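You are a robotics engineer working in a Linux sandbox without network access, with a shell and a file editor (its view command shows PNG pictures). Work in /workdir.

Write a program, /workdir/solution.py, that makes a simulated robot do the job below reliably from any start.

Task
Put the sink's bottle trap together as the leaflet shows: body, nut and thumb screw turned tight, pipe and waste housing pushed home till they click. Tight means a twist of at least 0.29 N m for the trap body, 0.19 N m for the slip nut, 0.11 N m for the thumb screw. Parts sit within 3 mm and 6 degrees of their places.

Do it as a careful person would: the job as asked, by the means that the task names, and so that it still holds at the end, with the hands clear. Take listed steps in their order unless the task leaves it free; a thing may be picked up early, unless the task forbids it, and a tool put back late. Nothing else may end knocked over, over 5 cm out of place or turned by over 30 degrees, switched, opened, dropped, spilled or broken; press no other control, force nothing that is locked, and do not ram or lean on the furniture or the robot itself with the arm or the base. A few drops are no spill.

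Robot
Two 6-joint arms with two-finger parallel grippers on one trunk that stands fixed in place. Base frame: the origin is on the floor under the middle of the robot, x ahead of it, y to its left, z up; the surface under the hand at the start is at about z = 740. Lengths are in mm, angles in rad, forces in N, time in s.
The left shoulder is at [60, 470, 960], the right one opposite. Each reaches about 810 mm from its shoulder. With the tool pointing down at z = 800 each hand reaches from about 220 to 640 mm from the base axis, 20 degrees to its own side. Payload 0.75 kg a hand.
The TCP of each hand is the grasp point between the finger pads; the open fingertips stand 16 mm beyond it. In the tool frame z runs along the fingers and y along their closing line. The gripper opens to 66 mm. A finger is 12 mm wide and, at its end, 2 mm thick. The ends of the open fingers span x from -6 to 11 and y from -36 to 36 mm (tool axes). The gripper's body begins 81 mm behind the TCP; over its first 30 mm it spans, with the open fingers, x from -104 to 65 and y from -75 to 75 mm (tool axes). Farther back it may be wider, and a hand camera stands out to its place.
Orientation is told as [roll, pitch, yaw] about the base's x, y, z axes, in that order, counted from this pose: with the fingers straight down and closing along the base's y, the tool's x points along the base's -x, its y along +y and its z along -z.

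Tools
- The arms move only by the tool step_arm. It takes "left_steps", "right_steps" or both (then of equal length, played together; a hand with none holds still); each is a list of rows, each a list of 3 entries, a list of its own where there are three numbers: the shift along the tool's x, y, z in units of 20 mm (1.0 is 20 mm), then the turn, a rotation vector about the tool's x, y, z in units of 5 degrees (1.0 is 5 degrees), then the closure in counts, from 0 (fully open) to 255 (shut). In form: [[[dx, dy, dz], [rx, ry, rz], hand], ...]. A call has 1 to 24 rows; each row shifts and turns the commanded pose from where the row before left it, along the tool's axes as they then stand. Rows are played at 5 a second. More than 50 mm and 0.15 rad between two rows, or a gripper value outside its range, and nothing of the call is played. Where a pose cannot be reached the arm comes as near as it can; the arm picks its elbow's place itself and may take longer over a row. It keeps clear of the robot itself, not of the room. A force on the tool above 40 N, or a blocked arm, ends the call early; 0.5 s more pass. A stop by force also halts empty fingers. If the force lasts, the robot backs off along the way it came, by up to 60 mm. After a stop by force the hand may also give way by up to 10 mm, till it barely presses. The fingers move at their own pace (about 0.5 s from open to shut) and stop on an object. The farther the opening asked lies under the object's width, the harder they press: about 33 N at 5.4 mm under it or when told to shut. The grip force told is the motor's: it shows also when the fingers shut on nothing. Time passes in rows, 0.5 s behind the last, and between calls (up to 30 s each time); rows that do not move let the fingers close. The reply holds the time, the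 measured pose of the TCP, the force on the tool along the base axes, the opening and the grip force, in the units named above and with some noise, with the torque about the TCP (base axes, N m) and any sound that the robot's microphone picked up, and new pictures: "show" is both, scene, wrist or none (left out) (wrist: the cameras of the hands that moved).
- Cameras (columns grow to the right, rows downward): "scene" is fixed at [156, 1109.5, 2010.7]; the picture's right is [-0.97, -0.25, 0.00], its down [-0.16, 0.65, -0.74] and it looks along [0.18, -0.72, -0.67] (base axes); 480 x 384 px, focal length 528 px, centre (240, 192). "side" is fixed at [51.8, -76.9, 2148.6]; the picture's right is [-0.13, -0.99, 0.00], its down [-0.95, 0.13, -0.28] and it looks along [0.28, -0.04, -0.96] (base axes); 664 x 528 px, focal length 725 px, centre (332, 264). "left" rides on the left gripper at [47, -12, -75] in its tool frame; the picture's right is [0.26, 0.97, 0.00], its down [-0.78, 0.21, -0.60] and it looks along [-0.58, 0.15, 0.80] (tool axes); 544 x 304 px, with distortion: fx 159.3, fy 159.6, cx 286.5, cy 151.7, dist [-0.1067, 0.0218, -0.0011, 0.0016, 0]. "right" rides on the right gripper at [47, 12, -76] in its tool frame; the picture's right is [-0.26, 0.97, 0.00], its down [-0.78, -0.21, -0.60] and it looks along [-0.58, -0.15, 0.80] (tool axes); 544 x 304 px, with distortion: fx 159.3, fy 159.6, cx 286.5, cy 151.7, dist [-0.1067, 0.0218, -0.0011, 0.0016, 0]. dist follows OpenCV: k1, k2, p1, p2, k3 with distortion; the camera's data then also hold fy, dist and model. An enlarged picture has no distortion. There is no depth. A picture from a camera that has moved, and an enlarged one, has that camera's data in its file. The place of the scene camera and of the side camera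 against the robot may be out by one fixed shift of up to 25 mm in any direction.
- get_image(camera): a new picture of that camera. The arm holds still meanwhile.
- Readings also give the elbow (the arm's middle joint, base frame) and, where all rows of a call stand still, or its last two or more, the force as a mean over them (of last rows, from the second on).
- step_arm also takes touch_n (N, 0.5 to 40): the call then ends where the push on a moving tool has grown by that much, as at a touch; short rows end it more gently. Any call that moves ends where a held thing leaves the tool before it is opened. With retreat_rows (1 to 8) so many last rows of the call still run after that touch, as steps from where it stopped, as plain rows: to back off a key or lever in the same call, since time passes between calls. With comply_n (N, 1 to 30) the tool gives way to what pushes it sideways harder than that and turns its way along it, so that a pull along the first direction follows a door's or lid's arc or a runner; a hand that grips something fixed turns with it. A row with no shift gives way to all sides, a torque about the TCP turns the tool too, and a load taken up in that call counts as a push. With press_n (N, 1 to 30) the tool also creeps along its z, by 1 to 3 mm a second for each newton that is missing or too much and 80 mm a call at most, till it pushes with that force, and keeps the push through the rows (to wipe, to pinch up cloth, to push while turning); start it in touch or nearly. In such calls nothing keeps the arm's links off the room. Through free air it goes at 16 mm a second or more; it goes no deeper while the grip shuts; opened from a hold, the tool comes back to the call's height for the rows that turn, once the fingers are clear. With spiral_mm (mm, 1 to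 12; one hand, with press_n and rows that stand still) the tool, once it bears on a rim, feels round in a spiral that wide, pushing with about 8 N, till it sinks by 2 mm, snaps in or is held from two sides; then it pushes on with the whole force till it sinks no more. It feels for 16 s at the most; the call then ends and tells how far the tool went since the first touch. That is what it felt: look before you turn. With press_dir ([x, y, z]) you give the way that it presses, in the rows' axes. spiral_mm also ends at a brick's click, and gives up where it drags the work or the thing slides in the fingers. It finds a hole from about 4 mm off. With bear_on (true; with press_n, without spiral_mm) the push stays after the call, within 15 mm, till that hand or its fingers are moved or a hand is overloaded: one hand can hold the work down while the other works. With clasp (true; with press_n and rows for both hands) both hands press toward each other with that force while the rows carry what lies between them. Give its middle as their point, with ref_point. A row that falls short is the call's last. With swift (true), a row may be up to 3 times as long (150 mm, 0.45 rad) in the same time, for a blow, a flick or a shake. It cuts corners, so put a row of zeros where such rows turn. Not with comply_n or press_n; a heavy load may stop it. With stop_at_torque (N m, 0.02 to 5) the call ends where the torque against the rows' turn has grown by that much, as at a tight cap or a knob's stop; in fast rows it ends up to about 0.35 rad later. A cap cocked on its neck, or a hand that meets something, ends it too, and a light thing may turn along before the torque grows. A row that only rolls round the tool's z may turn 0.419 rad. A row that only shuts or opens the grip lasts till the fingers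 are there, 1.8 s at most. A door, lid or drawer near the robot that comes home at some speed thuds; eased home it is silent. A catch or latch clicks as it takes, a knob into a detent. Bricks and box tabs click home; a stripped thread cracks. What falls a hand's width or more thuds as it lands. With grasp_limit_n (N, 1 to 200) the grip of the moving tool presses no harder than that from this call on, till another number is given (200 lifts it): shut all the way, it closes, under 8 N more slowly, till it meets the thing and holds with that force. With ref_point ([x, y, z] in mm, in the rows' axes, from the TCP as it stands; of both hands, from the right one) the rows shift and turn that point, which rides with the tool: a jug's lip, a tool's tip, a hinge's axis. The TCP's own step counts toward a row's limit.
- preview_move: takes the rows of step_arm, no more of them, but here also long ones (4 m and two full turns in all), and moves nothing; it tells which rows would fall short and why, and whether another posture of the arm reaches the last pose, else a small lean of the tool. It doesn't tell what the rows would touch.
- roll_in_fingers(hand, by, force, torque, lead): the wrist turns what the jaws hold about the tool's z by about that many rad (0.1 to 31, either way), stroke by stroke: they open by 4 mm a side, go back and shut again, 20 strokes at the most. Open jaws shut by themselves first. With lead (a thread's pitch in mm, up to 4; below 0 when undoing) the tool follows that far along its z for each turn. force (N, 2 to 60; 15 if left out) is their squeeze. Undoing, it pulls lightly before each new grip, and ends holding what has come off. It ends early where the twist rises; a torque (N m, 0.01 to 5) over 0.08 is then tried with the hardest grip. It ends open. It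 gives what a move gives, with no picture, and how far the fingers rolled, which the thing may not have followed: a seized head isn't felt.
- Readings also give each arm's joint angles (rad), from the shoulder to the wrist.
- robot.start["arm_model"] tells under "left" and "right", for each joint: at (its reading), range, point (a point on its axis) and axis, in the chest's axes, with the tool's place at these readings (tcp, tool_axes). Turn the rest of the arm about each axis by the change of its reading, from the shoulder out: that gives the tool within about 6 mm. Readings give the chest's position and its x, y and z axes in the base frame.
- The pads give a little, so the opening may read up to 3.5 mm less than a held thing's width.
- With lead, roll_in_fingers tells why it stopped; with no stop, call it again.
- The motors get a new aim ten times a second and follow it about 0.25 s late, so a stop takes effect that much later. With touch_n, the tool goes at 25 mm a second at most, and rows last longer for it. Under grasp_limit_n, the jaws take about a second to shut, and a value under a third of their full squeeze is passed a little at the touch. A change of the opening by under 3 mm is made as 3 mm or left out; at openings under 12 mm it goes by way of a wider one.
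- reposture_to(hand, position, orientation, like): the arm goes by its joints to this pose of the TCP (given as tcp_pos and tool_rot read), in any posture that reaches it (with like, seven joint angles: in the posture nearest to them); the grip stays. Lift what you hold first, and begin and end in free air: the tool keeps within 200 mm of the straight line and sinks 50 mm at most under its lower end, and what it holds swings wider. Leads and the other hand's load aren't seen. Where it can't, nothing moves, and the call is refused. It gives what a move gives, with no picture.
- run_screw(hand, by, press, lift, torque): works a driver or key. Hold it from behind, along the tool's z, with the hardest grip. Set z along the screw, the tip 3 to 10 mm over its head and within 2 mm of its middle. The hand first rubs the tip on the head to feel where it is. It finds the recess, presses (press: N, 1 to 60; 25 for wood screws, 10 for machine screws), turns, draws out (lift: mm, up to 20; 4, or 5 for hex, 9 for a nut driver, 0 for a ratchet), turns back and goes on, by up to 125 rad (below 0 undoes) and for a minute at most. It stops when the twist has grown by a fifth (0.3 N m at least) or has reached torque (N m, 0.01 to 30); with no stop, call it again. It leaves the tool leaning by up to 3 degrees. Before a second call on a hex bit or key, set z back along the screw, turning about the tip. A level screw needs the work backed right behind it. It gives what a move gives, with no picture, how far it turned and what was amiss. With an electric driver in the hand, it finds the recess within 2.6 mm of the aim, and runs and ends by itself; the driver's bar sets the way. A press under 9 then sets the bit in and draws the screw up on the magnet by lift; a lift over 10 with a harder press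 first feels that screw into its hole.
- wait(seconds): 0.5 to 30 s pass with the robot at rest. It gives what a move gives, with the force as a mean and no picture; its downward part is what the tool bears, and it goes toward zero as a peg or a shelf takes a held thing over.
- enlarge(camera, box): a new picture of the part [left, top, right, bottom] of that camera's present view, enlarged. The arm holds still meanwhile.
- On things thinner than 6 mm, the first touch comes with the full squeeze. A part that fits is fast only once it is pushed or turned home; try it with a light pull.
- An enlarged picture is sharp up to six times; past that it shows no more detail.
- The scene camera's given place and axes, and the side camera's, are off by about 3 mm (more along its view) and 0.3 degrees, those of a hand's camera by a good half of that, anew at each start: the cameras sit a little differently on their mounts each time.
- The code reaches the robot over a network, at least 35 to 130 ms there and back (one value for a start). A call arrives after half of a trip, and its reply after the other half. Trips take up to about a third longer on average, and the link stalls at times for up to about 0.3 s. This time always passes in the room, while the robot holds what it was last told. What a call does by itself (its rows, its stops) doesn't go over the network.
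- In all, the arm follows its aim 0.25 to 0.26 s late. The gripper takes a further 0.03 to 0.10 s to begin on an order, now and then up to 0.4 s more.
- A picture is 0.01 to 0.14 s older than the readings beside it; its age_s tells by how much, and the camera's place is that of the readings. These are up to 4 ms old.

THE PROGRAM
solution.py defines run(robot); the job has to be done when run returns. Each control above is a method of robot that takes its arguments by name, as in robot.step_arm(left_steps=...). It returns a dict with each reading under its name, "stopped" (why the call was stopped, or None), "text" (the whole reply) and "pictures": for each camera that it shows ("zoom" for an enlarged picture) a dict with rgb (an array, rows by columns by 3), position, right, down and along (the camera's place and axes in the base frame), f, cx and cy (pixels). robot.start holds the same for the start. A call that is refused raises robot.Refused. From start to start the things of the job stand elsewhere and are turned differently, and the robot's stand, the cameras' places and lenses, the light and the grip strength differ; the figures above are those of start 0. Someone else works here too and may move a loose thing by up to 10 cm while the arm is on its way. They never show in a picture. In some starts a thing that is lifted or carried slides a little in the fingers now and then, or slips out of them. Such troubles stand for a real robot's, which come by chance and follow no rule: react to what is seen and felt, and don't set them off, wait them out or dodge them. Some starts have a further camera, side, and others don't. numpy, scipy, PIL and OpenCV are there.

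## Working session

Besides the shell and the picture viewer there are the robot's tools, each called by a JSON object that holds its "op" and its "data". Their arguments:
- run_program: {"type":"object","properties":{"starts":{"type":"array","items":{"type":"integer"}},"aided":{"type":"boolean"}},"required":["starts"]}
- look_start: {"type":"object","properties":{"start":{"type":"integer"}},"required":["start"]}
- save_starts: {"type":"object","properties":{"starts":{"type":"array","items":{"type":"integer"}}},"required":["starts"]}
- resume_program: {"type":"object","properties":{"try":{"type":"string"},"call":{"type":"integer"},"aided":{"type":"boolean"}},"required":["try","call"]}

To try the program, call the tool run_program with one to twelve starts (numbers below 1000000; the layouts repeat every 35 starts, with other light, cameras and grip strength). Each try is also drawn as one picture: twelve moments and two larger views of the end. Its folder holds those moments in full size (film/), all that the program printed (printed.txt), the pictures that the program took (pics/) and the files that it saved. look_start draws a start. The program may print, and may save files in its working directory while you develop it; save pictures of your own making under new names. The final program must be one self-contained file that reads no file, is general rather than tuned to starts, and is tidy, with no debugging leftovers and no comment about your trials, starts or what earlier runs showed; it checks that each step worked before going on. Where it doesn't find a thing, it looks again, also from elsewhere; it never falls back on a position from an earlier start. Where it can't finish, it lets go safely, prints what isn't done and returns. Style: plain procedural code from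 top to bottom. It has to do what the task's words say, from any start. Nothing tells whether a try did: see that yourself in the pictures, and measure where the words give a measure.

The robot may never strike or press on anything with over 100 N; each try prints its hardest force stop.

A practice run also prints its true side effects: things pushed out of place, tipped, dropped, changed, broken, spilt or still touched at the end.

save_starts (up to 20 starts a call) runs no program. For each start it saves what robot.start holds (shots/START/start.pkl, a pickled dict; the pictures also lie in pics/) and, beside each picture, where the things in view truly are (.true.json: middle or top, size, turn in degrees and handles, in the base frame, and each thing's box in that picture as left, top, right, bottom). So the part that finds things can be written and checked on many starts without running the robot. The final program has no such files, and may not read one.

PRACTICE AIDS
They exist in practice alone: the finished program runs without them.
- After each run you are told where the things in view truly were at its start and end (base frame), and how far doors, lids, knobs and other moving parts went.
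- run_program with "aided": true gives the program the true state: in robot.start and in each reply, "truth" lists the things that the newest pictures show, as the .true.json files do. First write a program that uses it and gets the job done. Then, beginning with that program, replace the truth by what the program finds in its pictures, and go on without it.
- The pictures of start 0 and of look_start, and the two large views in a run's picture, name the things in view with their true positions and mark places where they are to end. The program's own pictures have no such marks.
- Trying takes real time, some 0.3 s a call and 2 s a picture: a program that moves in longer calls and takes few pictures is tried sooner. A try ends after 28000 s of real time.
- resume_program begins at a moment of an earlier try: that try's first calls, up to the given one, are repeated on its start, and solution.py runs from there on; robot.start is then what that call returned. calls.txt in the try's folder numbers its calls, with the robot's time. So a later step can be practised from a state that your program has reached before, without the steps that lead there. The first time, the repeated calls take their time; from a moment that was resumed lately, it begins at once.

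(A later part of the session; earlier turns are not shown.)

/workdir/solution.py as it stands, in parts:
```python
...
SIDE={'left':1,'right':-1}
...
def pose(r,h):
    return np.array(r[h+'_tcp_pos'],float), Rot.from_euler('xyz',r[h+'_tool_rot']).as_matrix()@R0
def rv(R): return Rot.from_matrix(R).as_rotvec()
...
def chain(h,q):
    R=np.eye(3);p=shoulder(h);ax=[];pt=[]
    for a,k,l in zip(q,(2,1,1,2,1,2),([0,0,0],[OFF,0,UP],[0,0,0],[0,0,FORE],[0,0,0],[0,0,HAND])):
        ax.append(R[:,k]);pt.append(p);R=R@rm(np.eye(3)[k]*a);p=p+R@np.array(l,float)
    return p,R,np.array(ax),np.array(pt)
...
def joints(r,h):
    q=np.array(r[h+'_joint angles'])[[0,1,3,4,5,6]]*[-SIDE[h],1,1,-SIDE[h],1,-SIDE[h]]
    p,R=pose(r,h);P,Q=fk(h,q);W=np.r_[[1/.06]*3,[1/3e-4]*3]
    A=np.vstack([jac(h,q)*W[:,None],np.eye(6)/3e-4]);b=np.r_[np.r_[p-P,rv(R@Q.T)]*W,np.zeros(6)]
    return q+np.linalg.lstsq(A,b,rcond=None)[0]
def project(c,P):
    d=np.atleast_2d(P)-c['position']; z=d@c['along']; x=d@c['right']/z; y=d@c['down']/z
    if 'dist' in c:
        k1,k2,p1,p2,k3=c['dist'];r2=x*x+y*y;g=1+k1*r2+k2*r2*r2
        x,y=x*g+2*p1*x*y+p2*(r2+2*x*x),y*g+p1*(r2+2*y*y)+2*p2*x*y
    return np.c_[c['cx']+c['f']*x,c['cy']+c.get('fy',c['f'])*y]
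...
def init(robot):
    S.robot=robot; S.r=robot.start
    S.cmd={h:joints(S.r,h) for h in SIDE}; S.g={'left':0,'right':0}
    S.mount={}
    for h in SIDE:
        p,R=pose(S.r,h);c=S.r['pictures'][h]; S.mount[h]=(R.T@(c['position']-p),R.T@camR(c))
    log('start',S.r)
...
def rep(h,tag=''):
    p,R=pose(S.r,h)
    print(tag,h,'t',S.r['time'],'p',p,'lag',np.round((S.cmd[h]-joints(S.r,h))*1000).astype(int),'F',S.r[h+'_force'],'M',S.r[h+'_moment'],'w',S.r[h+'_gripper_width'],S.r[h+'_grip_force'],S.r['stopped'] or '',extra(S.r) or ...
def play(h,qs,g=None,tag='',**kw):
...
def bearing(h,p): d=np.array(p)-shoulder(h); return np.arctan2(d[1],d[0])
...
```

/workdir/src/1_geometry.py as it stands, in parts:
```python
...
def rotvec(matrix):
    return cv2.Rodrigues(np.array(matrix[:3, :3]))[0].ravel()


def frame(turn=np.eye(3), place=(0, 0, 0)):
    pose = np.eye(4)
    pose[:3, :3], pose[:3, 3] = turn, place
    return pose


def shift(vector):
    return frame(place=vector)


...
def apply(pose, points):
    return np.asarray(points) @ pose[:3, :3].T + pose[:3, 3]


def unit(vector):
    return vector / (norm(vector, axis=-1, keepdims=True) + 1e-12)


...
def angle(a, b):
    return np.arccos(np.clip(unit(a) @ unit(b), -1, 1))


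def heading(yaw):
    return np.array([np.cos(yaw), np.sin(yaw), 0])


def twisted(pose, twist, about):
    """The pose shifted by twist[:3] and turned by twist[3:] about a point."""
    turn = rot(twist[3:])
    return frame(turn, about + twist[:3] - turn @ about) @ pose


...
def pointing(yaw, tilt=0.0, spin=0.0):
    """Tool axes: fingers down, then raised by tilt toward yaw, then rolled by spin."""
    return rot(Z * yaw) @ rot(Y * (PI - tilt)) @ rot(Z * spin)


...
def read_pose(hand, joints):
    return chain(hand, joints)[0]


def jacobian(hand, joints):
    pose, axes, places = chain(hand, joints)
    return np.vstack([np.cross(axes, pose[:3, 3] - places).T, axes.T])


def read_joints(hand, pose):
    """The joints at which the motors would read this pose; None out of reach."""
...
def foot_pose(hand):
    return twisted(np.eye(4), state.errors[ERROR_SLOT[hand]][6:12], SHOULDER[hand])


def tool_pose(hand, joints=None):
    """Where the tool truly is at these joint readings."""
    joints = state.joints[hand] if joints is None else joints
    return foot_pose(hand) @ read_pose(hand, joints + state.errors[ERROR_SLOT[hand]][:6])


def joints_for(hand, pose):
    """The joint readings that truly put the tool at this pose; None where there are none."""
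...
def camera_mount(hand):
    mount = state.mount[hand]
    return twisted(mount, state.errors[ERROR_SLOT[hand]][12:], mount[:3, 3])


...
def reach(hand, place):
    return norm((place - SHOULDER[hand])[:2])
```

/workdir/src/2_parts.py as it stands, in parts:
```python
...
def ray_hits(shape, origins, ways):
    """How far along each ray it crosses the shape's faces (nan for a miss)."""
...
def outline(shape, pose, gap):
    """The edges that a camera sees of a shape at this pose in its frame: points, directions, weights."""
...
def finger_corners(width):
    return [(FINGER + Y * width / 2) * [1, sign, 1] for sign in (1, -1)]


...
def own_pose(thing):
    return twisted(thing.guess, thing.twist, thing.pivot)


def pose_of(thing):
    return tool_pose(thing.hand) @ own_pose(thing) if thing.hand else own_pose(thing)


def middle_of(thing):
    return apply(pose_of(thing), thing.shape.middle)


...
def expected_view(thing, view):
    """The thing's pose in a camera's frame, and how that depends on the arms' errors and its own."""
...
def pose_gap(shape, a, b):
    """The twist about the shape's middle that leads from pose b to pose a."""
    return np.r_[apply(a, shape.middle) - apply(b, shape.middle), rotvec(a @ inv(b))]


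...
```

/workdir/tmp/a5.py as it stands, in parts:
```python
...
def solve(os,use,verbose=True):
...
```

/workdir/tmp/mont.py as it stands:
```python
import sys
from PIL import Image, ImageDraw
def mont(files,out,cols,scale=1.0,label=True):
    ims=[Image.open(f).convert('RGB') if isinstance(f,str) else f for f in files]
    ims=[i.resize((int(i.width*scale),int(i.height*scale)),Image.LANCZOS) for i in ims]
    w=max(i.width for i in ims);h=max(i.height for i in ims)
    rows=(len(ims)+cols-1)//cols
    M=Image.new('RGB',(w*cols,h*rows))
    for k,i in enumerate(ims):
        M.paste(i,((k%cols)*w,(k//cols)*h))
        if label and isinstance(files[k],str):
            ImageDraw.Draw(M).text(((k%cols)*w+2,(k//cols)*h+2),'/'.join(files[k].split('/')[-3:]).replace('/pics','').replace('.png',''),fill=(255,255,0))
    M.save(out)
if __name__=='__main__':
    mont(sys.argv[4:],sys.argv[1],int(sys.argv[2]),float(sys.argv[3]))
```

View /workdir/tmp/m1.png

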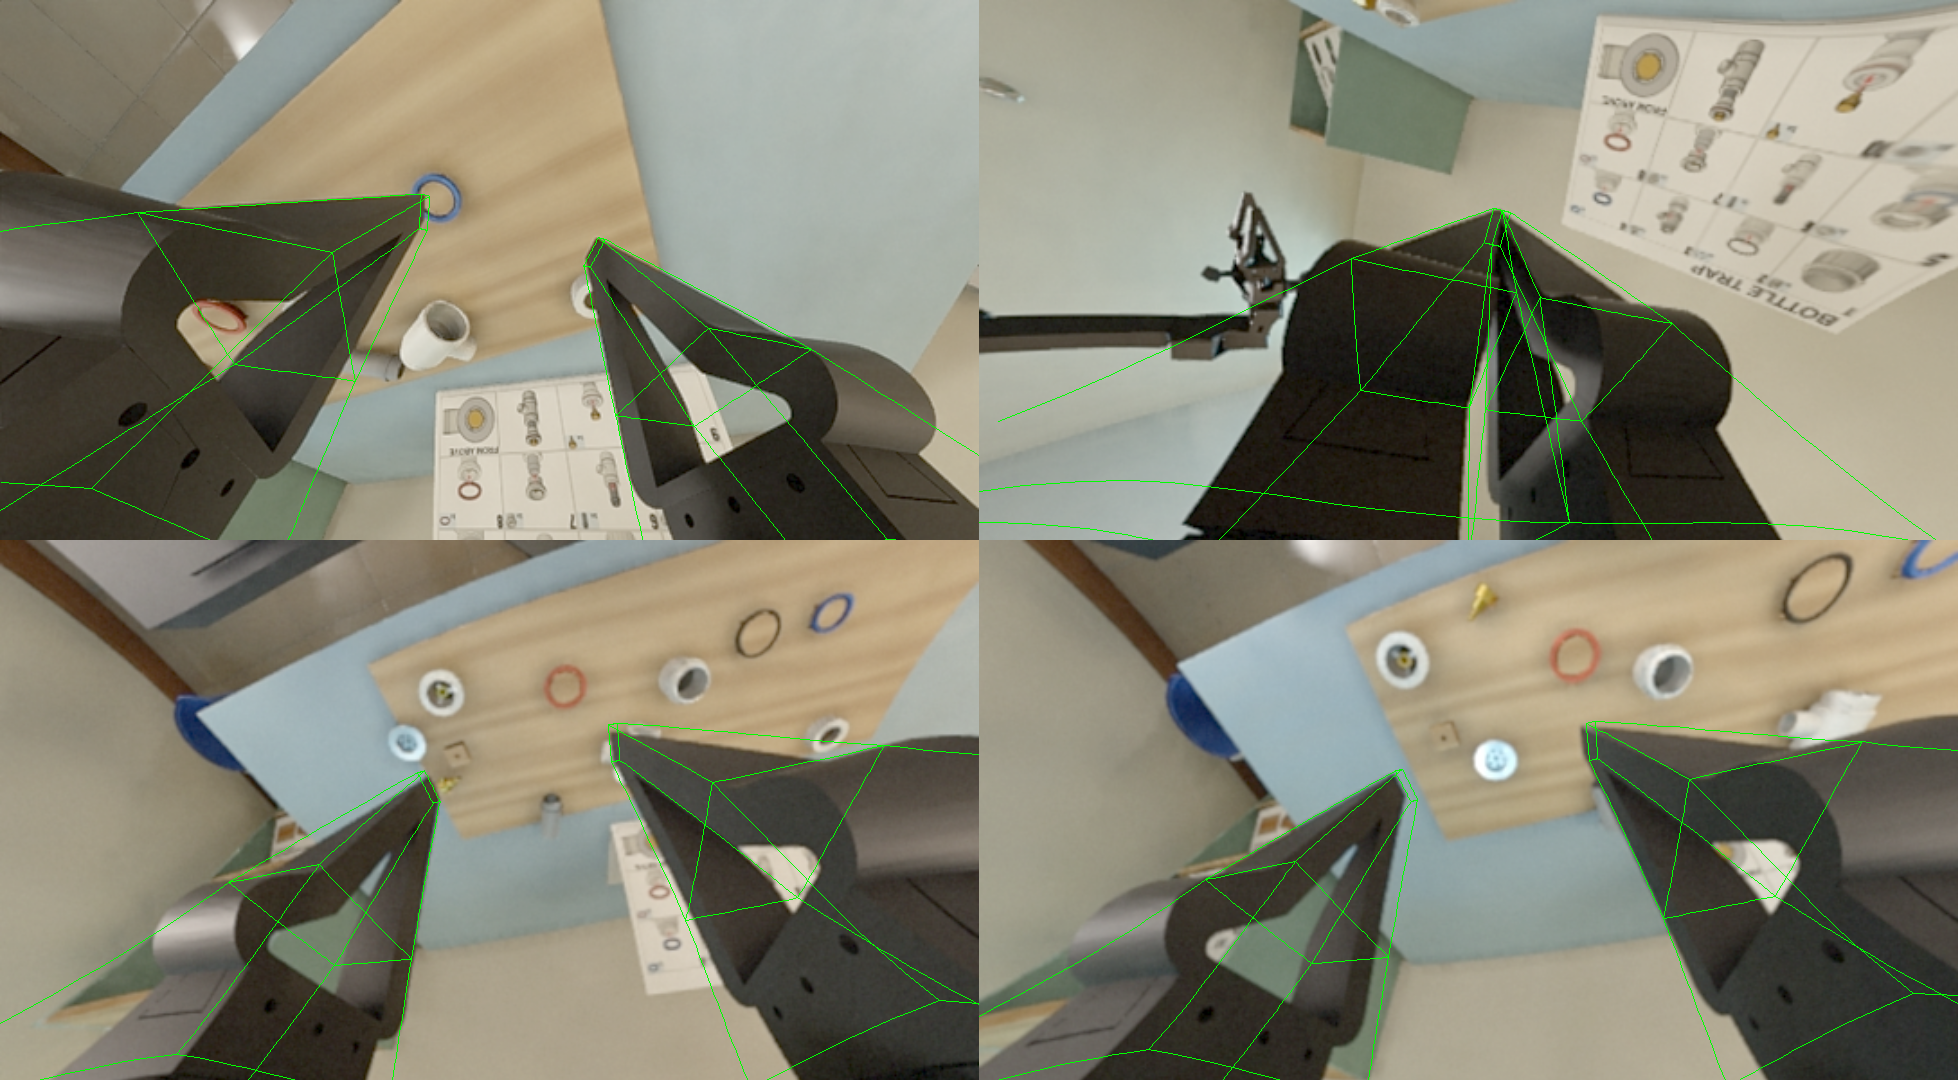

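```bash
cd /workdir && cat > src/3_vision.py <<'E'
# ---------------------------------------------------------------- pictures

def picture_pose(picture):
    return frame(rot(rotvec(np.c_[picture["right"], picture["down"], picture["along"]])), picture["position"])


def snapshot(hand, box):
    """An enlarged picture of a hand camera, with the arms' joints at that moment."""
    picture = state.robot.enlarge(camera=hand, box=[int(v) for v in box])["pictures"]["zoom"]
    state.joints[hand] = read_joints(hand, picture_pose(picture) @ inv(state.mount[hand]))
    return Record(hand=hand, joints=dict(state.joints), widths=dict(state.width), rgb=np.asarray(picture["rgb"]),
                  f=picture["f"], centre=np.array([picture["cx"], picture["cy"]]), maps={})


def box_around(hand, points):
    """The part of a hand camera's picture that holds these points of the room."""
    lens = state.lens[hand]
    seen = apply(inv(tool_pose(hand) @ camera_mount(hand)), points)
    flat = np.clip(seen[:, :2] / np.maximum(seen[:, 2:], 10), -2, 2)
    r2 = (flat ** 2).sum(1, keepdims=True)
    pixels = lens["f"] * flat * (1 + lens["dist"][0] * r2 + lens["dist"][1] * r2 ** 2) + [lens["cx"], lens["cy"]]
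    size = np.array(np.shape(lens["rgb"])[1::-1])
    span = size * np.clip((np.ptp(pixels, axis=0) / size).max(), 1 / 6, 1)
    corner = np.clip((pixels.min(0) + pixels.max(0) - span) / 2, 0, size - span)
    return np.r_[corner, corner + span]


def project(view, points):
    return view.f * points[..., :2] / points[..., 2:] + view.centre


def edge_normals(view, points, ways):
    along = unit(project(view, points + .1 * ways) - project(view, points))
    return np.c_[along[:, 1], -along[:, 0]]


def pixel_effect(view, points, normals, about):
    """How far each point's image moves along its normal for a twist of the thing."""
    push = view.f / points[:, 2:] * np.c_[normals, -(normals * points[:, :2]).sum(1) / points[:, 2]]
    return np.c_[push, np.cross(points - about, push)]


def in_picture(view, points):
    pixels = project(view, points)
    return ((pixels > 2) & (pixels < np.array(view.rgb.shape[1::-1]) - 3)).all(1) & (points[:, 2] > 10)


def unhidden(view, points, others=()):
    """Which points (camera frame) are not behind a finger, the other arm or another thing."""
    to_camera = inv(tool_pose(view.hand, view.joints[view.hand]) @ camera_mount(view.hand))
    free = np.ones(len(points), bool)
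    for hand in HANDS:
        for corners in finger_corners(view.widths[hand]):
            planes = ConvexHull(apply(to_camera @ tool_pose(hand, view.joints[hand]), corners)).equations
            slope = points @ planes[:, :3].T + 1e-9
            cut = (1.2 - planes[:, 3]) / slope
            free &= np.where(slope < 0, cut, 0).max(1) > np.where(slope > 0, cut, 1).min(1)
    centres, radii = arm_balls(OTHER[view.hand], view.joints[OTHER[view.hand]], 0)
    centres, ways = apply(to_camera, centres[radii > 10]), unit(points)
    along = np.clip(ways @ centres.T, 0, norm(points, axis=1, keepdims=True))
    free &= (norm(along[..., None] * ways[:, None] - centres, axis=2) > radii[radii > 10]).all(1)
    for other in others:
        pose = expected_view(other, view)[0]
        middle = apply(pose, other.shape.middle)
        if len(points) and norm(np.cross(ways, middle), axis=1).min() < other.shape.size:
            hits = ray_hits(other.shape, apply(inv(pose), points), -ways @ pose[:3, :3])
            free &= ~((hits > 1) & (hits < norm(points, axis=1, keepdims=True))).any(1)
    return free


PAD = 200


def edge_maps(view, scale):
    """The picture's edges at a smaller scale, one padded map for each of twelve directions."""
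    if scale not in view.maps:
        small = cv2.resize(view.rgb, None, fx=scale, fy=scale, interpolation=cv2.INTER_AREA)
        small = cv2.GaussianBlur(small.astype(np.float32), (0, 0), .6)
        gx, gy = cv2.Scharr(small, -1, 1, 0) / 32, cv2.Scharr(small, -1, 0, 1) / 32
        a, b = (gx * gx - gy * gy).sum(2), (2 * gx * gy).sum(2)
        strength = np.hypot(a, b) / (.35 + small.mean(2) / 150) ** 2
        strength, way = strength / (strength + 36), np.arctan2(b, a)
        maps = [strength * (np.maximum(np.cos(way - k * PI / 6), 0) ** 4 - .15) for k in range(12)]
        view.maps[scale] = np.array([np.pad(cv2.GaussianBlur(m, (0, 0), 1), PAD) for m in maps], np.float32)
    return view.maps[scale]


def shift_scores(view, scale, points, ways, weights, radius):
    """How well an outline matches the picture's edges at each shift up to radius (scaled pixels)."""
    maps = edge_maps(view, scale)
    windows = np.lib.stride_tricks.sliding_window_view(maps, (2 * radius + 1,) * 2, axis=(1, 2))
    normals = edge_normals(view, points, ways)
    way = np.round(np.arctan2(normals[:, 1], normals[:, 0]) * 12 / PI).astype(int) % 12
    corner = np.round((project(view, points) + .5) * scale - .5).astype(int) + PAD - radius
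    corner = np.clip(corner, 0, np.array(windows.shape[2:0:-1]) - 1)
    return np.tensordot(weights.astype(np.float32), windows[way, corner[:, 1], corner[:, 0]], 1) / weights.sum()


def clear_outline(view, shape, pose, gap, others):
    points, ways, weights = outline(shape, pose, gap)
    keep = in_picture(view, points) & unhidden(view, points, others)
    return points[keep], ways[keep], weights[keep], weights[keep].sum() / weights.sum()


def rough_fit(view, shape, pose, cov, others):
    """Searches the poses that the belief allows for the one whose outline matches best."""
    middle = apply(pose, shape.middle)
    points, ways, weights, _ = clear_outline(view, shape, pose, 2.5, others)
    if len(points) < 12:
        return pose
    scale = min(1.0, round(1.4 * middle[2] / view.f, 2))
    effect = scale * np.array([pixel_effect(view, points, np.tile(n, (len(points), 1)), middle) for n in np.eye(2)])
    slide = effect.mean(1)
    slide_cov = slide @ cov @ slide.T + .01 * np.eye(2)
    per_slide = cov @ slide.T @ np.linalg.inv(slide_cov)
    rest = np.linalg.cholesky(cov - per_slide @ slide @ cov + 1e-10 * np.eye(6))
    across = scale * pixel_effect(view, points, edge_normals(view, points, ways), middle)
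    _, sizes, modes = np.linalg.svd(across @ rest / np.sqrt(len(points)), full_matrices=False)
    radius = int(np.clip(3 * np.sqrt(slide_cov.diagonal().max()), 1, 70))
    slides = np.stack(np.meshgrid(*[np.arange(-radius, radius + 1)] * 2), -1)
    penalty = ((slides @ np.linalg.inv(slide_cov)) * slides).sum(2)
    counts = [min(int(2.2 * size + .3), most) for size, most in zip(sizes, (5, 2, 1))]
    best = (-np.inf, pose)
    for amounts in itertools.product(*[np.arange(-n, n + 1) * 2.6 / (n + .5) for n in counts]):
        twist = rest @ (amounts @ modes[:3])
        move = twisted(np.eye(4), twist, middle)
        scores = shift_scores(view, scale, apply(move, points), ways @ move[:3, :3].T, weights, radius)
        scores = scores - .004 * (penalty + np.dot(amounts, amounts))
        if scores.max() > best[0]:
            best = (scores.max(), twisted(pose, twist + per_slide @ slides.reshape(-1, 2)[scores.argmax()], middle))
    return best[1]


def edges_across(image, pixels, normals, span):
    """The four strongest edges on a line across each outline point: offsets and strengths."""
    steps = np.arange(-span - 1.5, span + 1.6, .5)
    colours = 0
    for aside in (-1.5, 0, 1.5):
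        start = pixels + aside * np.c_[-normals[:, 1], normals[:, 0]]
        at = (start[:, None] + steps[:, None] * normals[:, None]).astype(np.float32)
        colours = colours + cv2.remap(image, at[..., 0], at[..., 1], cv2.INTER_CUBIC, borderMode=cv2.BORDER_REPLICATE) / 3
    contrast = norm(colours[:, 2:] - colours[:, :-2], axis=2) / (.35 + colours[:, 1:-1].mean(2) / 150)
    a, b, c = contrast[:, :-2], contrast[:, 1:-1], contrast[:, 2:]
    peaks = np.where((b > a) & (b >= c), b, 0)
    offsets = steps[2:-2] + np.clip(.25 * (a - c) / np.minimum(a - 2 * b + c, -1e-6), -1, 1)
    order = np.argsort(-peaks, 1)[:, :4]
    return np.take_along_axis(offsets, order, 1), np.take_along_axis(peaks, order, 1)


def match(view, thing, others=()):
    """Fits the thing's outline to a picture. The result's support is the share of it found as edges."""
    shape = thing.shape
    expected, by_arms, by_own = expected_view(thing, view)
    by_arms = by_arms - by_own @ thing.gain
    sight = apply(expected, shape.middle)
    noise = np.diag([.12] * 3 + [.012] * 3) ** 2
    noise[:3, :3] += np.outer(sight, sight) * (.2 / shape.size) ** 2
    cov = by_arms @ state.errors_cov @ by_arms.T + by_own @ thing.cov @ by_own.T + 4 * noise
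    belief = np.linalg.inv(cov)
    pose = rough_fit(view, shape, expected, cov, others)
    if norm(pose_gap(shape, pose, expected) * np.repeat([1, shape.size], 3)) > 4:
        pose = rough_fit(view, shape, pose, np.linalg.inv(belief + np.diag([.1] * 3 + [100] * 3)), others)
    image = cv2.GaussianBlur(view.rgb.astype(np.float32), (0, 0), .7)
    zoom = view.f / sight[2]
    result = Record(hand=view.hand, joints=view.joints, support=0, share=0, age=0, pose=pose, surprise=0)
    for slack in (.6 * zoom + .5, .3 * zoom + .6, .15 * zoom + .6, .05 * zoom + .65, .05 * zoom + .65):
        points, ways, weights, result.share = clear_outline(view, shape, pose, 1, others)
        if len(points) < 30:
            return result
        middle = apply(pose, shape.middle)
        normals = edge_normals(view, points, ways)
        offsets, strengths = edges_across(image, project(view, points), normals, int(3 * slack + 2))
        quality = strengths ** 2 / (strengths ** 2 + 36) * np.sqrt(strengths / (strengths[:, :1] + 1e-6))
        effect = pixel_effect(view, points, normals, middle)
        moved, twist = pose_gap(shape, pose, expected), np.zeros(6)
        for _ in range(8):
            odds = quality * np.exp(-.5 * ((offsets - (effect @ twist)[:, None]) / slack) ** 2)
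            odds *= weights[:, None] / (odds.sum(1, keepdims=True) + .15)
            normal, pull = effect.T * odds.sum(1) @ effect / 4, effect.T @ (odds * offsets).sum(1) / 4
            twist = np.linalg.solve(normal + belief, pull - belief @ moved)
        result.pose, pose = pose, twisted(pose, twist, middle)
    result.offset = np.linalg.solve(normal + np.diag([1e-4] * 3 + [1] * 3), pull)
    result.weight = np.linalg.solve(np.eye(6) + normal @ noise, normal)
    result.support = odds.sum() / weights.sum()
    result.surprise = (moved + twist) @ belief @ (moved + twist)
    return result


E
cat > src/4_motion.py <<'E'
# ---------------------------------------------------------------- moving

OPEN = 66.0
PARKED = {hand: np.array([.1 * SIDE[hand], -.45, 1.8, 0, 1.79, 0]) for hand in HANDS}

# The gripper behind its fingers, as balls in the tool frame: x, y, z, radius.
GRIPPER_BALLS = np.array(
    [(x, y, z, 15) for x in (-10, 12) for y in (-62, -31, 0, 31, 62) for z in (-94, -112)]
    + [(-84, 0, -104, 27), (-50, 0, -120, 22), (47, 0, -82, 18), (0, 0, -140, 34), (0, 0, -172, 34), (0, 0, -200, 38)],
    float)


class Trouble(Exception):
    """A step did not go as planned."""


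def arm_balls(hand, joints, width):
    """Centres and radii of balls that stand for the fingers, the gripper and the forearm."""
    tool, _, places = chain(hand, joints + state.errors[ERROR_SLOT[hand]][:6])
    fingers = np.vstack([np.vstack([c, (c[:4] + c[4:8]) / 2, (3 * c[:4] + c[4:8]) / 4]) for c in finger_corners(width)])
    centres = np.vstack([apply(tool, fingers), apply(tool, GRIPPER_BALLS[:, :3]), np.linspace(places[4], places[2], 7)[1:]])
    return apply(foot_pose(hand), centres), np.r_[np.zeros(len(fingers)), GRIPPER_BALLS[:, 3], [42] * 6]


def held_by(hand):
    return next((thing for thing in state.things.values() if thing.hand == hand), None)


def distance_to(thing, points):
    """Distance from points to the cylinders that enclose the thing's pieces."""
    distances, local = [], apply(inv(pose_of(thing)), points)
    for profile, pose in thing.shape.pieces:
        p = apply(inv(pose), local)
        out = np.c_[norm(p[:, :2], axis=1) - profile[:, 0].max(),
                    np.maximum(p[:, 2] - profile[:, 1].max(), profile[:, 1].min() - p[:, 2])]
        distances.append(norm(np.maximum(out, 0), axis=1) + np.minimum(out.max(1), 0))
    return np.min(distances, 0)


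def clearance(hand, joints, width=None, spare=(), at_work=False):
    """The least room between an arm with its load and the board, the leaflet, the things and the other arm.

    At work, the load is not counted and the fingers may come right down to the table."""
    centres, radii = arm_balls(hand, joints, state.width[hand] if width is None else width)
    load = held_by(hand)
    if load and not at_work:
        points = apply(tool_pose(hand, joints) @ own_pose(load), load.shape.hull)
        centres, radii = np.vstack([centres, points]), np.r_[radii, np.zeros(len(points))]
    room = centres[:, 2] - np.where(at_work & (radii == 0), TABLE_TOP - 20, BOARD_TOP)
    beyond = centres[:, 0] - state.leaflet_x - .36 * (np.minimum(centres[:, 2], 1005) - TABLE_TOP)
    room = np.minimum(room, np.maximum.reduce([-beyond, centres[:, 2] - 1010, state.leaflet_y - centres[:, 1]]))
    for thing in state.things.values():
        if thing is not load and thing.name not in spare:
            if (norm(centres - middle_of(thing), axis=1) - radii).min() < thing.shape.size + 40:
                room = np.minimum(room, distance_to(thing, centres))
    if "arm" not in spare:
        others, sizes = arm_balls(OTHER[hand], state.joints[OTHER[hand]], state.width[OTHER[hand]])
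        room = np.minimum(room, (norm(centres[:, None] - others, axis=2) - sizes).min(1) - 5)
    return min((room - radii).min(), 40)


def note(reply):
    """Keeps the readings of a reply; the tool's pose gives the joints their last digits."""
    for hand in HANDS:
        roll, pitch, yaw = reply[hand + "_tool_rot"]
        turn = rot(Z * yaw) @ rot(Y * pitch) @ rot(X * roll) @ pointing(0)
        joints = np.array(reply[hand + "_joint angles"])[[0, 1, 3, 4, 5, 6]]
        joints[[0, 3, 5]] *= -SIDE[hand]
        pose = read_pose(hand, joints)
        miss = np.r_[reply[hand + "_tcp_pos"] - pose[:3, 3], rotvec(turn @ pose[:3, :3].T)]
        scale = np.repeat([1 / 200, 1], 3)
        system = np.vstack([jacobian(hand, joints) * scale[:, None], np.eye(6)])
        state.joints[hand] = joints + np.linalg.lstsq(system, np.r_[miss * scale, np.zeros(6)], rcond=None)[0]
        state.width[hand] = reply[hand + "_gripper_width"]
    state.reply = reply


def play(hand, aims, **options):
    """Sends the arm's aim through these poses (as the motors read them). Tells whether it got through."""
    closure = int(round(255 * (1 - state.opening[hand] / OPEN)))
    rows = []
    for aim in aims:
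        step = inv(state.aim[hand]) @ aim
        rows.append([np.round(step[:3, 3] / 20, 6).tolist(), np.round(np.degrees(rotvec(step)) / 5, 6).tolist(), closure])
        state.aim[hand] = aim
    for first in range(0, len(rows), 24):
        note(state.robot.step_arm(**{hand + "_steps": rows[first:first + 24]}, **options))
        if state.reply["stopped"]:
            state.aim[hand] = read_pose(hand, state.joints[hand])
            return False
    return True


def pause(hand, rows=1):
    play(hand, [state.aim[hand]] * rows)


def joint_path(hand, corners, stride):
    """Joint readings along straight legs in joint space, easing in and out, each step a legal row."""
    dense = np.vstack([corners[:1]] + [np.linspace(a, b, 13)[1:] for a, b in zip(corners, corners[1:])])
    poses = [read_pose(hand, joints) for joints in dense]
    steps = [max(norm(a[:3, 3] - b[:3, 3]) / stride, norm(rotvec(inv(a) @ b)) / .125, np.abs(turn).max() / .2, 1e-6)
             for a, b, turn in zip(poses, poses[1:], np.diff(dense, axis=0))]
    gone = np.r_[0, np.cumsum(steps)]
    count = int(gone[-1] + 2.2)
    pace = np.minimum(1, .45 * np.minimum(np.arange(count) + 1, count - np.arange(count)))
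    stops = np.cumsum(pace) / pace.sum() * gone[-1]
    return np.array([np.interp(stops, gone, column) for column in dense.T]).T


def raised(hand, joints, lift):
    """Joints with the tool this much higher, drawn in toward the shoulder if the reach asks for it."""
    pose = tool_pose(hand, joints)
    for back in (0, .3, .7, 1.2):
        higher = joints_for(hand, shift(lift * (Z - back * heading(joints[0]))) @ pose)
        if higher is not None and np.abs(higher - joints).max() < 1:
            return higher
    return joints - [0, lift / 500, 0, 0, 0, 0]


def find_path(hand, goal, spare=()):
    start = state.joints[hand]
    ends = [(tool_pose(hand, joints)[:3, 3], clearance(hand, joints, spare=spare)) for joints in (start, goal)]
    routes = [[start, raised(hand, start, a), raised(hand, goal, b), goal]
              for a, b in ((0, 0), (40, 0), (0, 40), (40, 40), (110, 30), (30, 110), (110, 110), (230, 40), (40, 230),
                           (230, 230))]
    routes += [[start, raised(hand, start, lift), PARKED[hand], raised(hand, goal, lift), goal] for lift in (60, 200)]
    for route in routes:
        for joints in joint_path(hand, route, 15):
            place = tool_pose(hand, joints)[:3, 3]
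            needed = min([22] + [room - 3 + .2 * norm(place - end) for end, room in ends])
            if clearance(hand, joints, spare=spare) < needed:
                break
        else:
            return joint_path(hand, route, 20 if held_by(hand) else 36)
    return None


def travel(hand, goal):
    """Takes an arm to these joints through free air, moving the other one aside if it is in the way."""
    path = find_path(hand, goal) if clearance(hand, goal) >= min(20, clearance(hand, goal, spare=["arm"])) else None
    if path is None and np.abs(state.joints[OTHER[hand]] - PARKED[OTHER[hand]]).max() > .2 and goal is not PARKED[hand]:
        travel(OTHER[hand], PARKED[OTHER[hand]])
        path = find_path(hand, goal)
    if path is None:
        raise Trouble(f"the {hand} arm has no free way")
    aims = [read_pose(hand, joints) for joints in path]
    if not play(hand, [read_pose(hand, state.joints[hand])] + aims + aims[-1:]):
        raise Trouble(f"the {hand} arm was stopped: {state.reply['stopped']}")


def park(hand):
    if np.abs(state.joints[hand] - PARKED[hand]).max() > .2:
        travel(hand, PARKED[hand])


def slide(hand, vector, stride=8.0, **options):
    """Shifts the arm's aim along a straight line without turning it."""
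    count = int(norm(vector) / stride) + 1
    return play(hand, [shift(vector * (k + 1) / count) @ state.aim[hand] for k in range(count)], **options)


def start_up(robot):
    state.robot, state.joints, state.width = robot, {}, {}
    note(robot.start)
    state.lens = robot.start["pictures"]
    state.aim = {hand: read_pose(hand, state.joints[hand]) for hand in HANDS}
    state.mount = {hand: inv(state.aim[hand]) @ picture_pose(state.lens[hand]) for hand in HANDS}
    state.opening = {hand: OPEN for hand in HANDS}
    state.errors, state.errors_cov = np.zeros(36), np.diag(ERROR_SPREAD ** 2)
    state.things, state.sighted = {}, []
    state.leaflet_x, state.leaflet_y = 570, -1000


E
cat > src/5_looking.py <<'E'
# ---------------------------------------------------------------- looking

def viewing_pose(hand, target, distance, yaw, tilt, spin, inward=.15):
    """The tool pose from which its camera sees the target past the fingers, looking along yaw and tilt."""
    camera = camera_mount(hand)[:3, 3]
    sight = unit(Z - inward * unit(camera * [1, 1, 0]))
    turn = pointing(yaw, tilt, spin) @ rot(unit(np.cross(sight, Z)) * angle(sight, Z))
    return frame(turn, target - turn @ (camera + distance * sight))


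def overview(hand, place):
    """A picture from high above of about 450 by 230 mm of the table round a place."""
    target = np.r_[place[:2], BOARD_TOP]
    for tilt in np.arange(0, .8, .1):
        yaw = bearing(hand, target)
        joints = joints_for(hand, viewing_pose(hand, target, 400, yaw, tilt, yaw + .26 * SIDE[hand], .06))
        if joints is not None and clearance(hand, joints, spare=["arm"]) > 30:
            travel(hand, joints)
            return snapshot(hand, [170, 0, 404, 131])
    return None


E
cat > dev/dbg.py <<'E'
# ======== dev only
import pickle, time, os, traceback
np.set_printoptions(linewidth=200, suppress=True, precision=2)
TRUE_NAMES={'trap bowl':'bowl','bowl seal':'seal','pipe washer':'washer','waste gasket':'gasket','slip nut':'nut','inlet pipe':'pipe','waste housing':'housing','waste strainer':'strainer','thumb screw':'screw','trap body':'body','trap board':'board','trap leaflet':'leaflet'}
VIEWS=[]; TRUTH={}; CALLS=[0]
def say(*a):
    with open('o.txt','a') as f: print(*a,file=f)
class Spy:
    def __init__(s,robot): s.r=robot; s.start=robot.start; s.Refused=robot.Refused; s.eat(robot.start)
    def eat(s,r):
        for t in r.get('truth') or []: TRUTH[TRUE_NAMES.get(t['name'],t['name'])]=t
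    def __getattr__(s,n):
        def f(**k):
            CALLS[0]+=1
            r=getattr(s.r,n)(**k); s.eat(r)
            if n not in('enlarge','get_image'):
                x=[l for l in r['text'].split('\n') if not l.startswith(('right_','chest','left_','time','truth')) and 'joints allow' not in l]
                if x or r['stopped']: say('   !!',CALLS[0],n,r['stopped'],x)
                h=k.get('hand') or ('left' if 'left_steps' in k else 'right')
                with open('moves.txt','a') as g: print(CALLS[0],r['time'],n[:4],h[0],len(k.get(h+'_steps',[])),'p',tool_pose(h,_peek(r,h))[:3,3].round(1),'F',r[h+'_force'],'M',r[h+'_moment'],'w',r[h+'_gripper_width'],r[h+'_grip_force'],'q6',r[h+'_joint angles'][6],{a:b for a,b in k.items() if 'steps' not in a} or '',r['stopped'] or '',x or '',file=g)
            return r
        return f
def _peek(r,h):
    q=np.array(r[h+'_joint angles'])[[0,1,3,4,5,6]];q[[0,3,5]]*=-SIDE[h];return q
_snapshot=snapshot
def snapshot(hand,box):
    v=_snapshot(hand,box); v.truth=dict(TRUTH); v.call=CALLS[0]; v.tag=''; VIEWS.append(v); return v
def dump():
    pickle.dump(dict(views=[{k:x for k,x in vars(v).items() if k!='maps'} for v in VIEWS],mount=state.mount,errors=state.errors),open('views.pkl','wb'))
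def outside(P,rad,cam=None):
    cam=cam or ('side' if 'side' in state.lens else 'scene');c=state.lens[cam];d=apply(inv(picture_pose(c)),P)
    u=c['f']*d[:2]/d[2]+[c['cx'],c['cy']];r=c['f']*rad/d[2]
    return state.robot.enlarge(camera=cam,box=[int(max(x,0)) for x in np.r_[u-r,u+r]])
def tr(n):
    t=TRUTH[n];return f"{n} {t['centre']} yaw {t['yaw']} tilt {t['tilt']} z {t['foot_top_z']}"
E
cat > build.sh <<'E'
#!/bin/bash
# ./build.sh            -> final;  ./build.sh exp.py -> with dev tools and an experiment
cd /workdir; cat src/[1-9]*.py > solution.py
if [ -n "$1" ]; then cat dev/dbg.py "$@" >> solution.py; fi
python -c "compile(open('solution.py').read(),'s','exec')"
E
chmod +x build.sh
cat > dev/e1.py <<'E'
def run(robot):
    start_up(Spy(robot)); rs=np.random.RandomState(0)
    try:
        for h in HANDS: park(h)
        state.robot.get_image(camera='scene')
        for h,ys in(('left',(300,40)),('right',(-170,-430))):
            for y,x in [(ys[0],x) for x in(320,460,600)]+[(ys[1],x) for x in(600,460,320)]:
                v=overview(h,np.array([x,y]))
                if v: v.tag='survey'
                else: say('no view',x,y)
            park(h)
        b=TRUTH['board']['centre'];state.leaflet_x=b[0]+190;state.leaflet_y=b[1]-80
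        TRUTH['block']=dict(centre=[b[0],b[1]-320,760])
        for h in HANDS:
            for n in PROFILES:
                c=np.array(TRUTH[n]['centre'])
                if n!='bowl' and reach(h,c)>reach(OTHER[h],c): continue
                for k,(dy,tilt,spin) in enumerate([(0,.35,0),(.6,.75,1.3),(-.6,.75,-1.3),(0,.15,2.6),(1.2,1.,0)][:5 if n=='bowl' else 3]):
                    for t in range(30):
                        q=joints_for(h,viewing_pose(h,c,175,bearing(h,c)+dy+rs.randn()*t*.02,tilt+rs.randn()*t*.015,spin+rs.randn()*t*.03))
                        if q is not None and clearance(h,q)>30 and min(x[2]-r for x,r in zip(*arm_balls(h,q,66)))>825: break
                    else: say('none',n,k);continue
                    global BOARD_TOP
                    BOARD_TOP=812
                    try: travel(h,q)
                    except Trouble as e: say(e);continue
                    finally: BOARD_TOP=752.
                    snapshot(h,box_around(h,c+(SHAPES[n].size+14)*np.vstack([np.eye(3),-np.eye(3)]))).tag=n
            park(h)
    finally: dump()
E
./build.sh dev/e1.py
```

```text
(no output)
```

{"op": "run_program", "data": {"starts": [1], "aided": true}}

```text
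start 1: the program ran to its end; ended at 194 s after 114 calls; force stops 0; side effects: none; picture: runs/013_start1/film.png
truly, at the start (base frame, mm): trap bowl middle [395.0, -11.0, 773.0], turned -101.0 degrees; bowl seal middle [346.0, 114.0, 763.0], turned -90.0 degrees; pipe washer middle [346.0, 204.0, 765.0], turned -90.0 degrees; waste gasket middle [345.0, -146.0, 764.0], turned -90.0 degrees; waste strainer middle [298.0, -262.0, 758.0], turned -43.0 degrees; trap body middle [476.0, 81.0, 777.0], turned -164.0 degrees; slip nut middle [525.0, 258.0, 761.0], turned -66.0 degrees; inlet pipe middle [490.0, -58.0, 770.0], turned -14.0 degrees; waste housing middle [522.0, -251.0, 771.0], turned -111.0 degrees; thumb screw middle [475.0, -366.0, 764.0], turned -90.0 degrees; trap board middle [405.0, -17.0, 754.0], turned -90.0 degrees
truly, at the end (base frame, mm): trap bowl middle [395.0, -11.0, 773.0], turned -101.0 degrees; bowl seal middle [346.0, 114.0, 763.0], turned -90.0 degrees; pipe washer middle [346.0, 204.0, 765.0], turned -90.0 degrees; waste gasket middle [345.0, -146.0, 764.0], turned -90.0 degrees; waste strainer middle [298.0, -262.0, 758.0], turned -43.0 degrees; trap body middle [476.0, 81.0, 777.0], turned -164.0 degrees; slip nut middle [525.0, 258.0, 761.0], turned -66.0 degrees; inlet pipe middle [490.0, -58.0, 770.0], turned -14.0 degrees; waste housing middle [522.0, -251.0, 771.0], turned -111.0 degrees; thumb screw middle [475.0, -366.0, 764.0], turned -90.0 degrees
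```

```bash
cd /workdir; cat runs/013_start1/o.txt; cat > tmp/sv.py <<'E'
import pickle,sys,re,os
from PIL import Image,ImageDraw
sys.path.insert(0,'/workdir/tmp')
from mont import mont
if os.path.exists('/workdir/tmp/m1.png'): os.remove('/workdir/tmp/m1.png')
V=pickle.load(open(sys.argv[1]+'/views.pkl','rb'))['views'];ims=[]
for i,v in enumerate(V):
    if re.search(sys.argv[2],f"#{v['call']} {v['tag']}"):
        im=Image.fromarray(v['rgb']);d=ImageDraw.Draw(im)
        if len(sys.argv)<6:
            for u in v.get('dots',[]): d.point([tuple(x) for x in u],fill=(0,255,0))
        d.text((2,2),f"{v['call']} {v['hand'][0]} {v['tag']}",fill=(255,255,0));ims.append(im)
mont(ims,'/workdir/tmp/m1.png',int(sys.argv[3]),float(sys.argv[4]))
E
python tmp/sv.py runs/013_start1 'survey|housing|seal|washer|block' 4 0.85
```

```text
none screw 1
```

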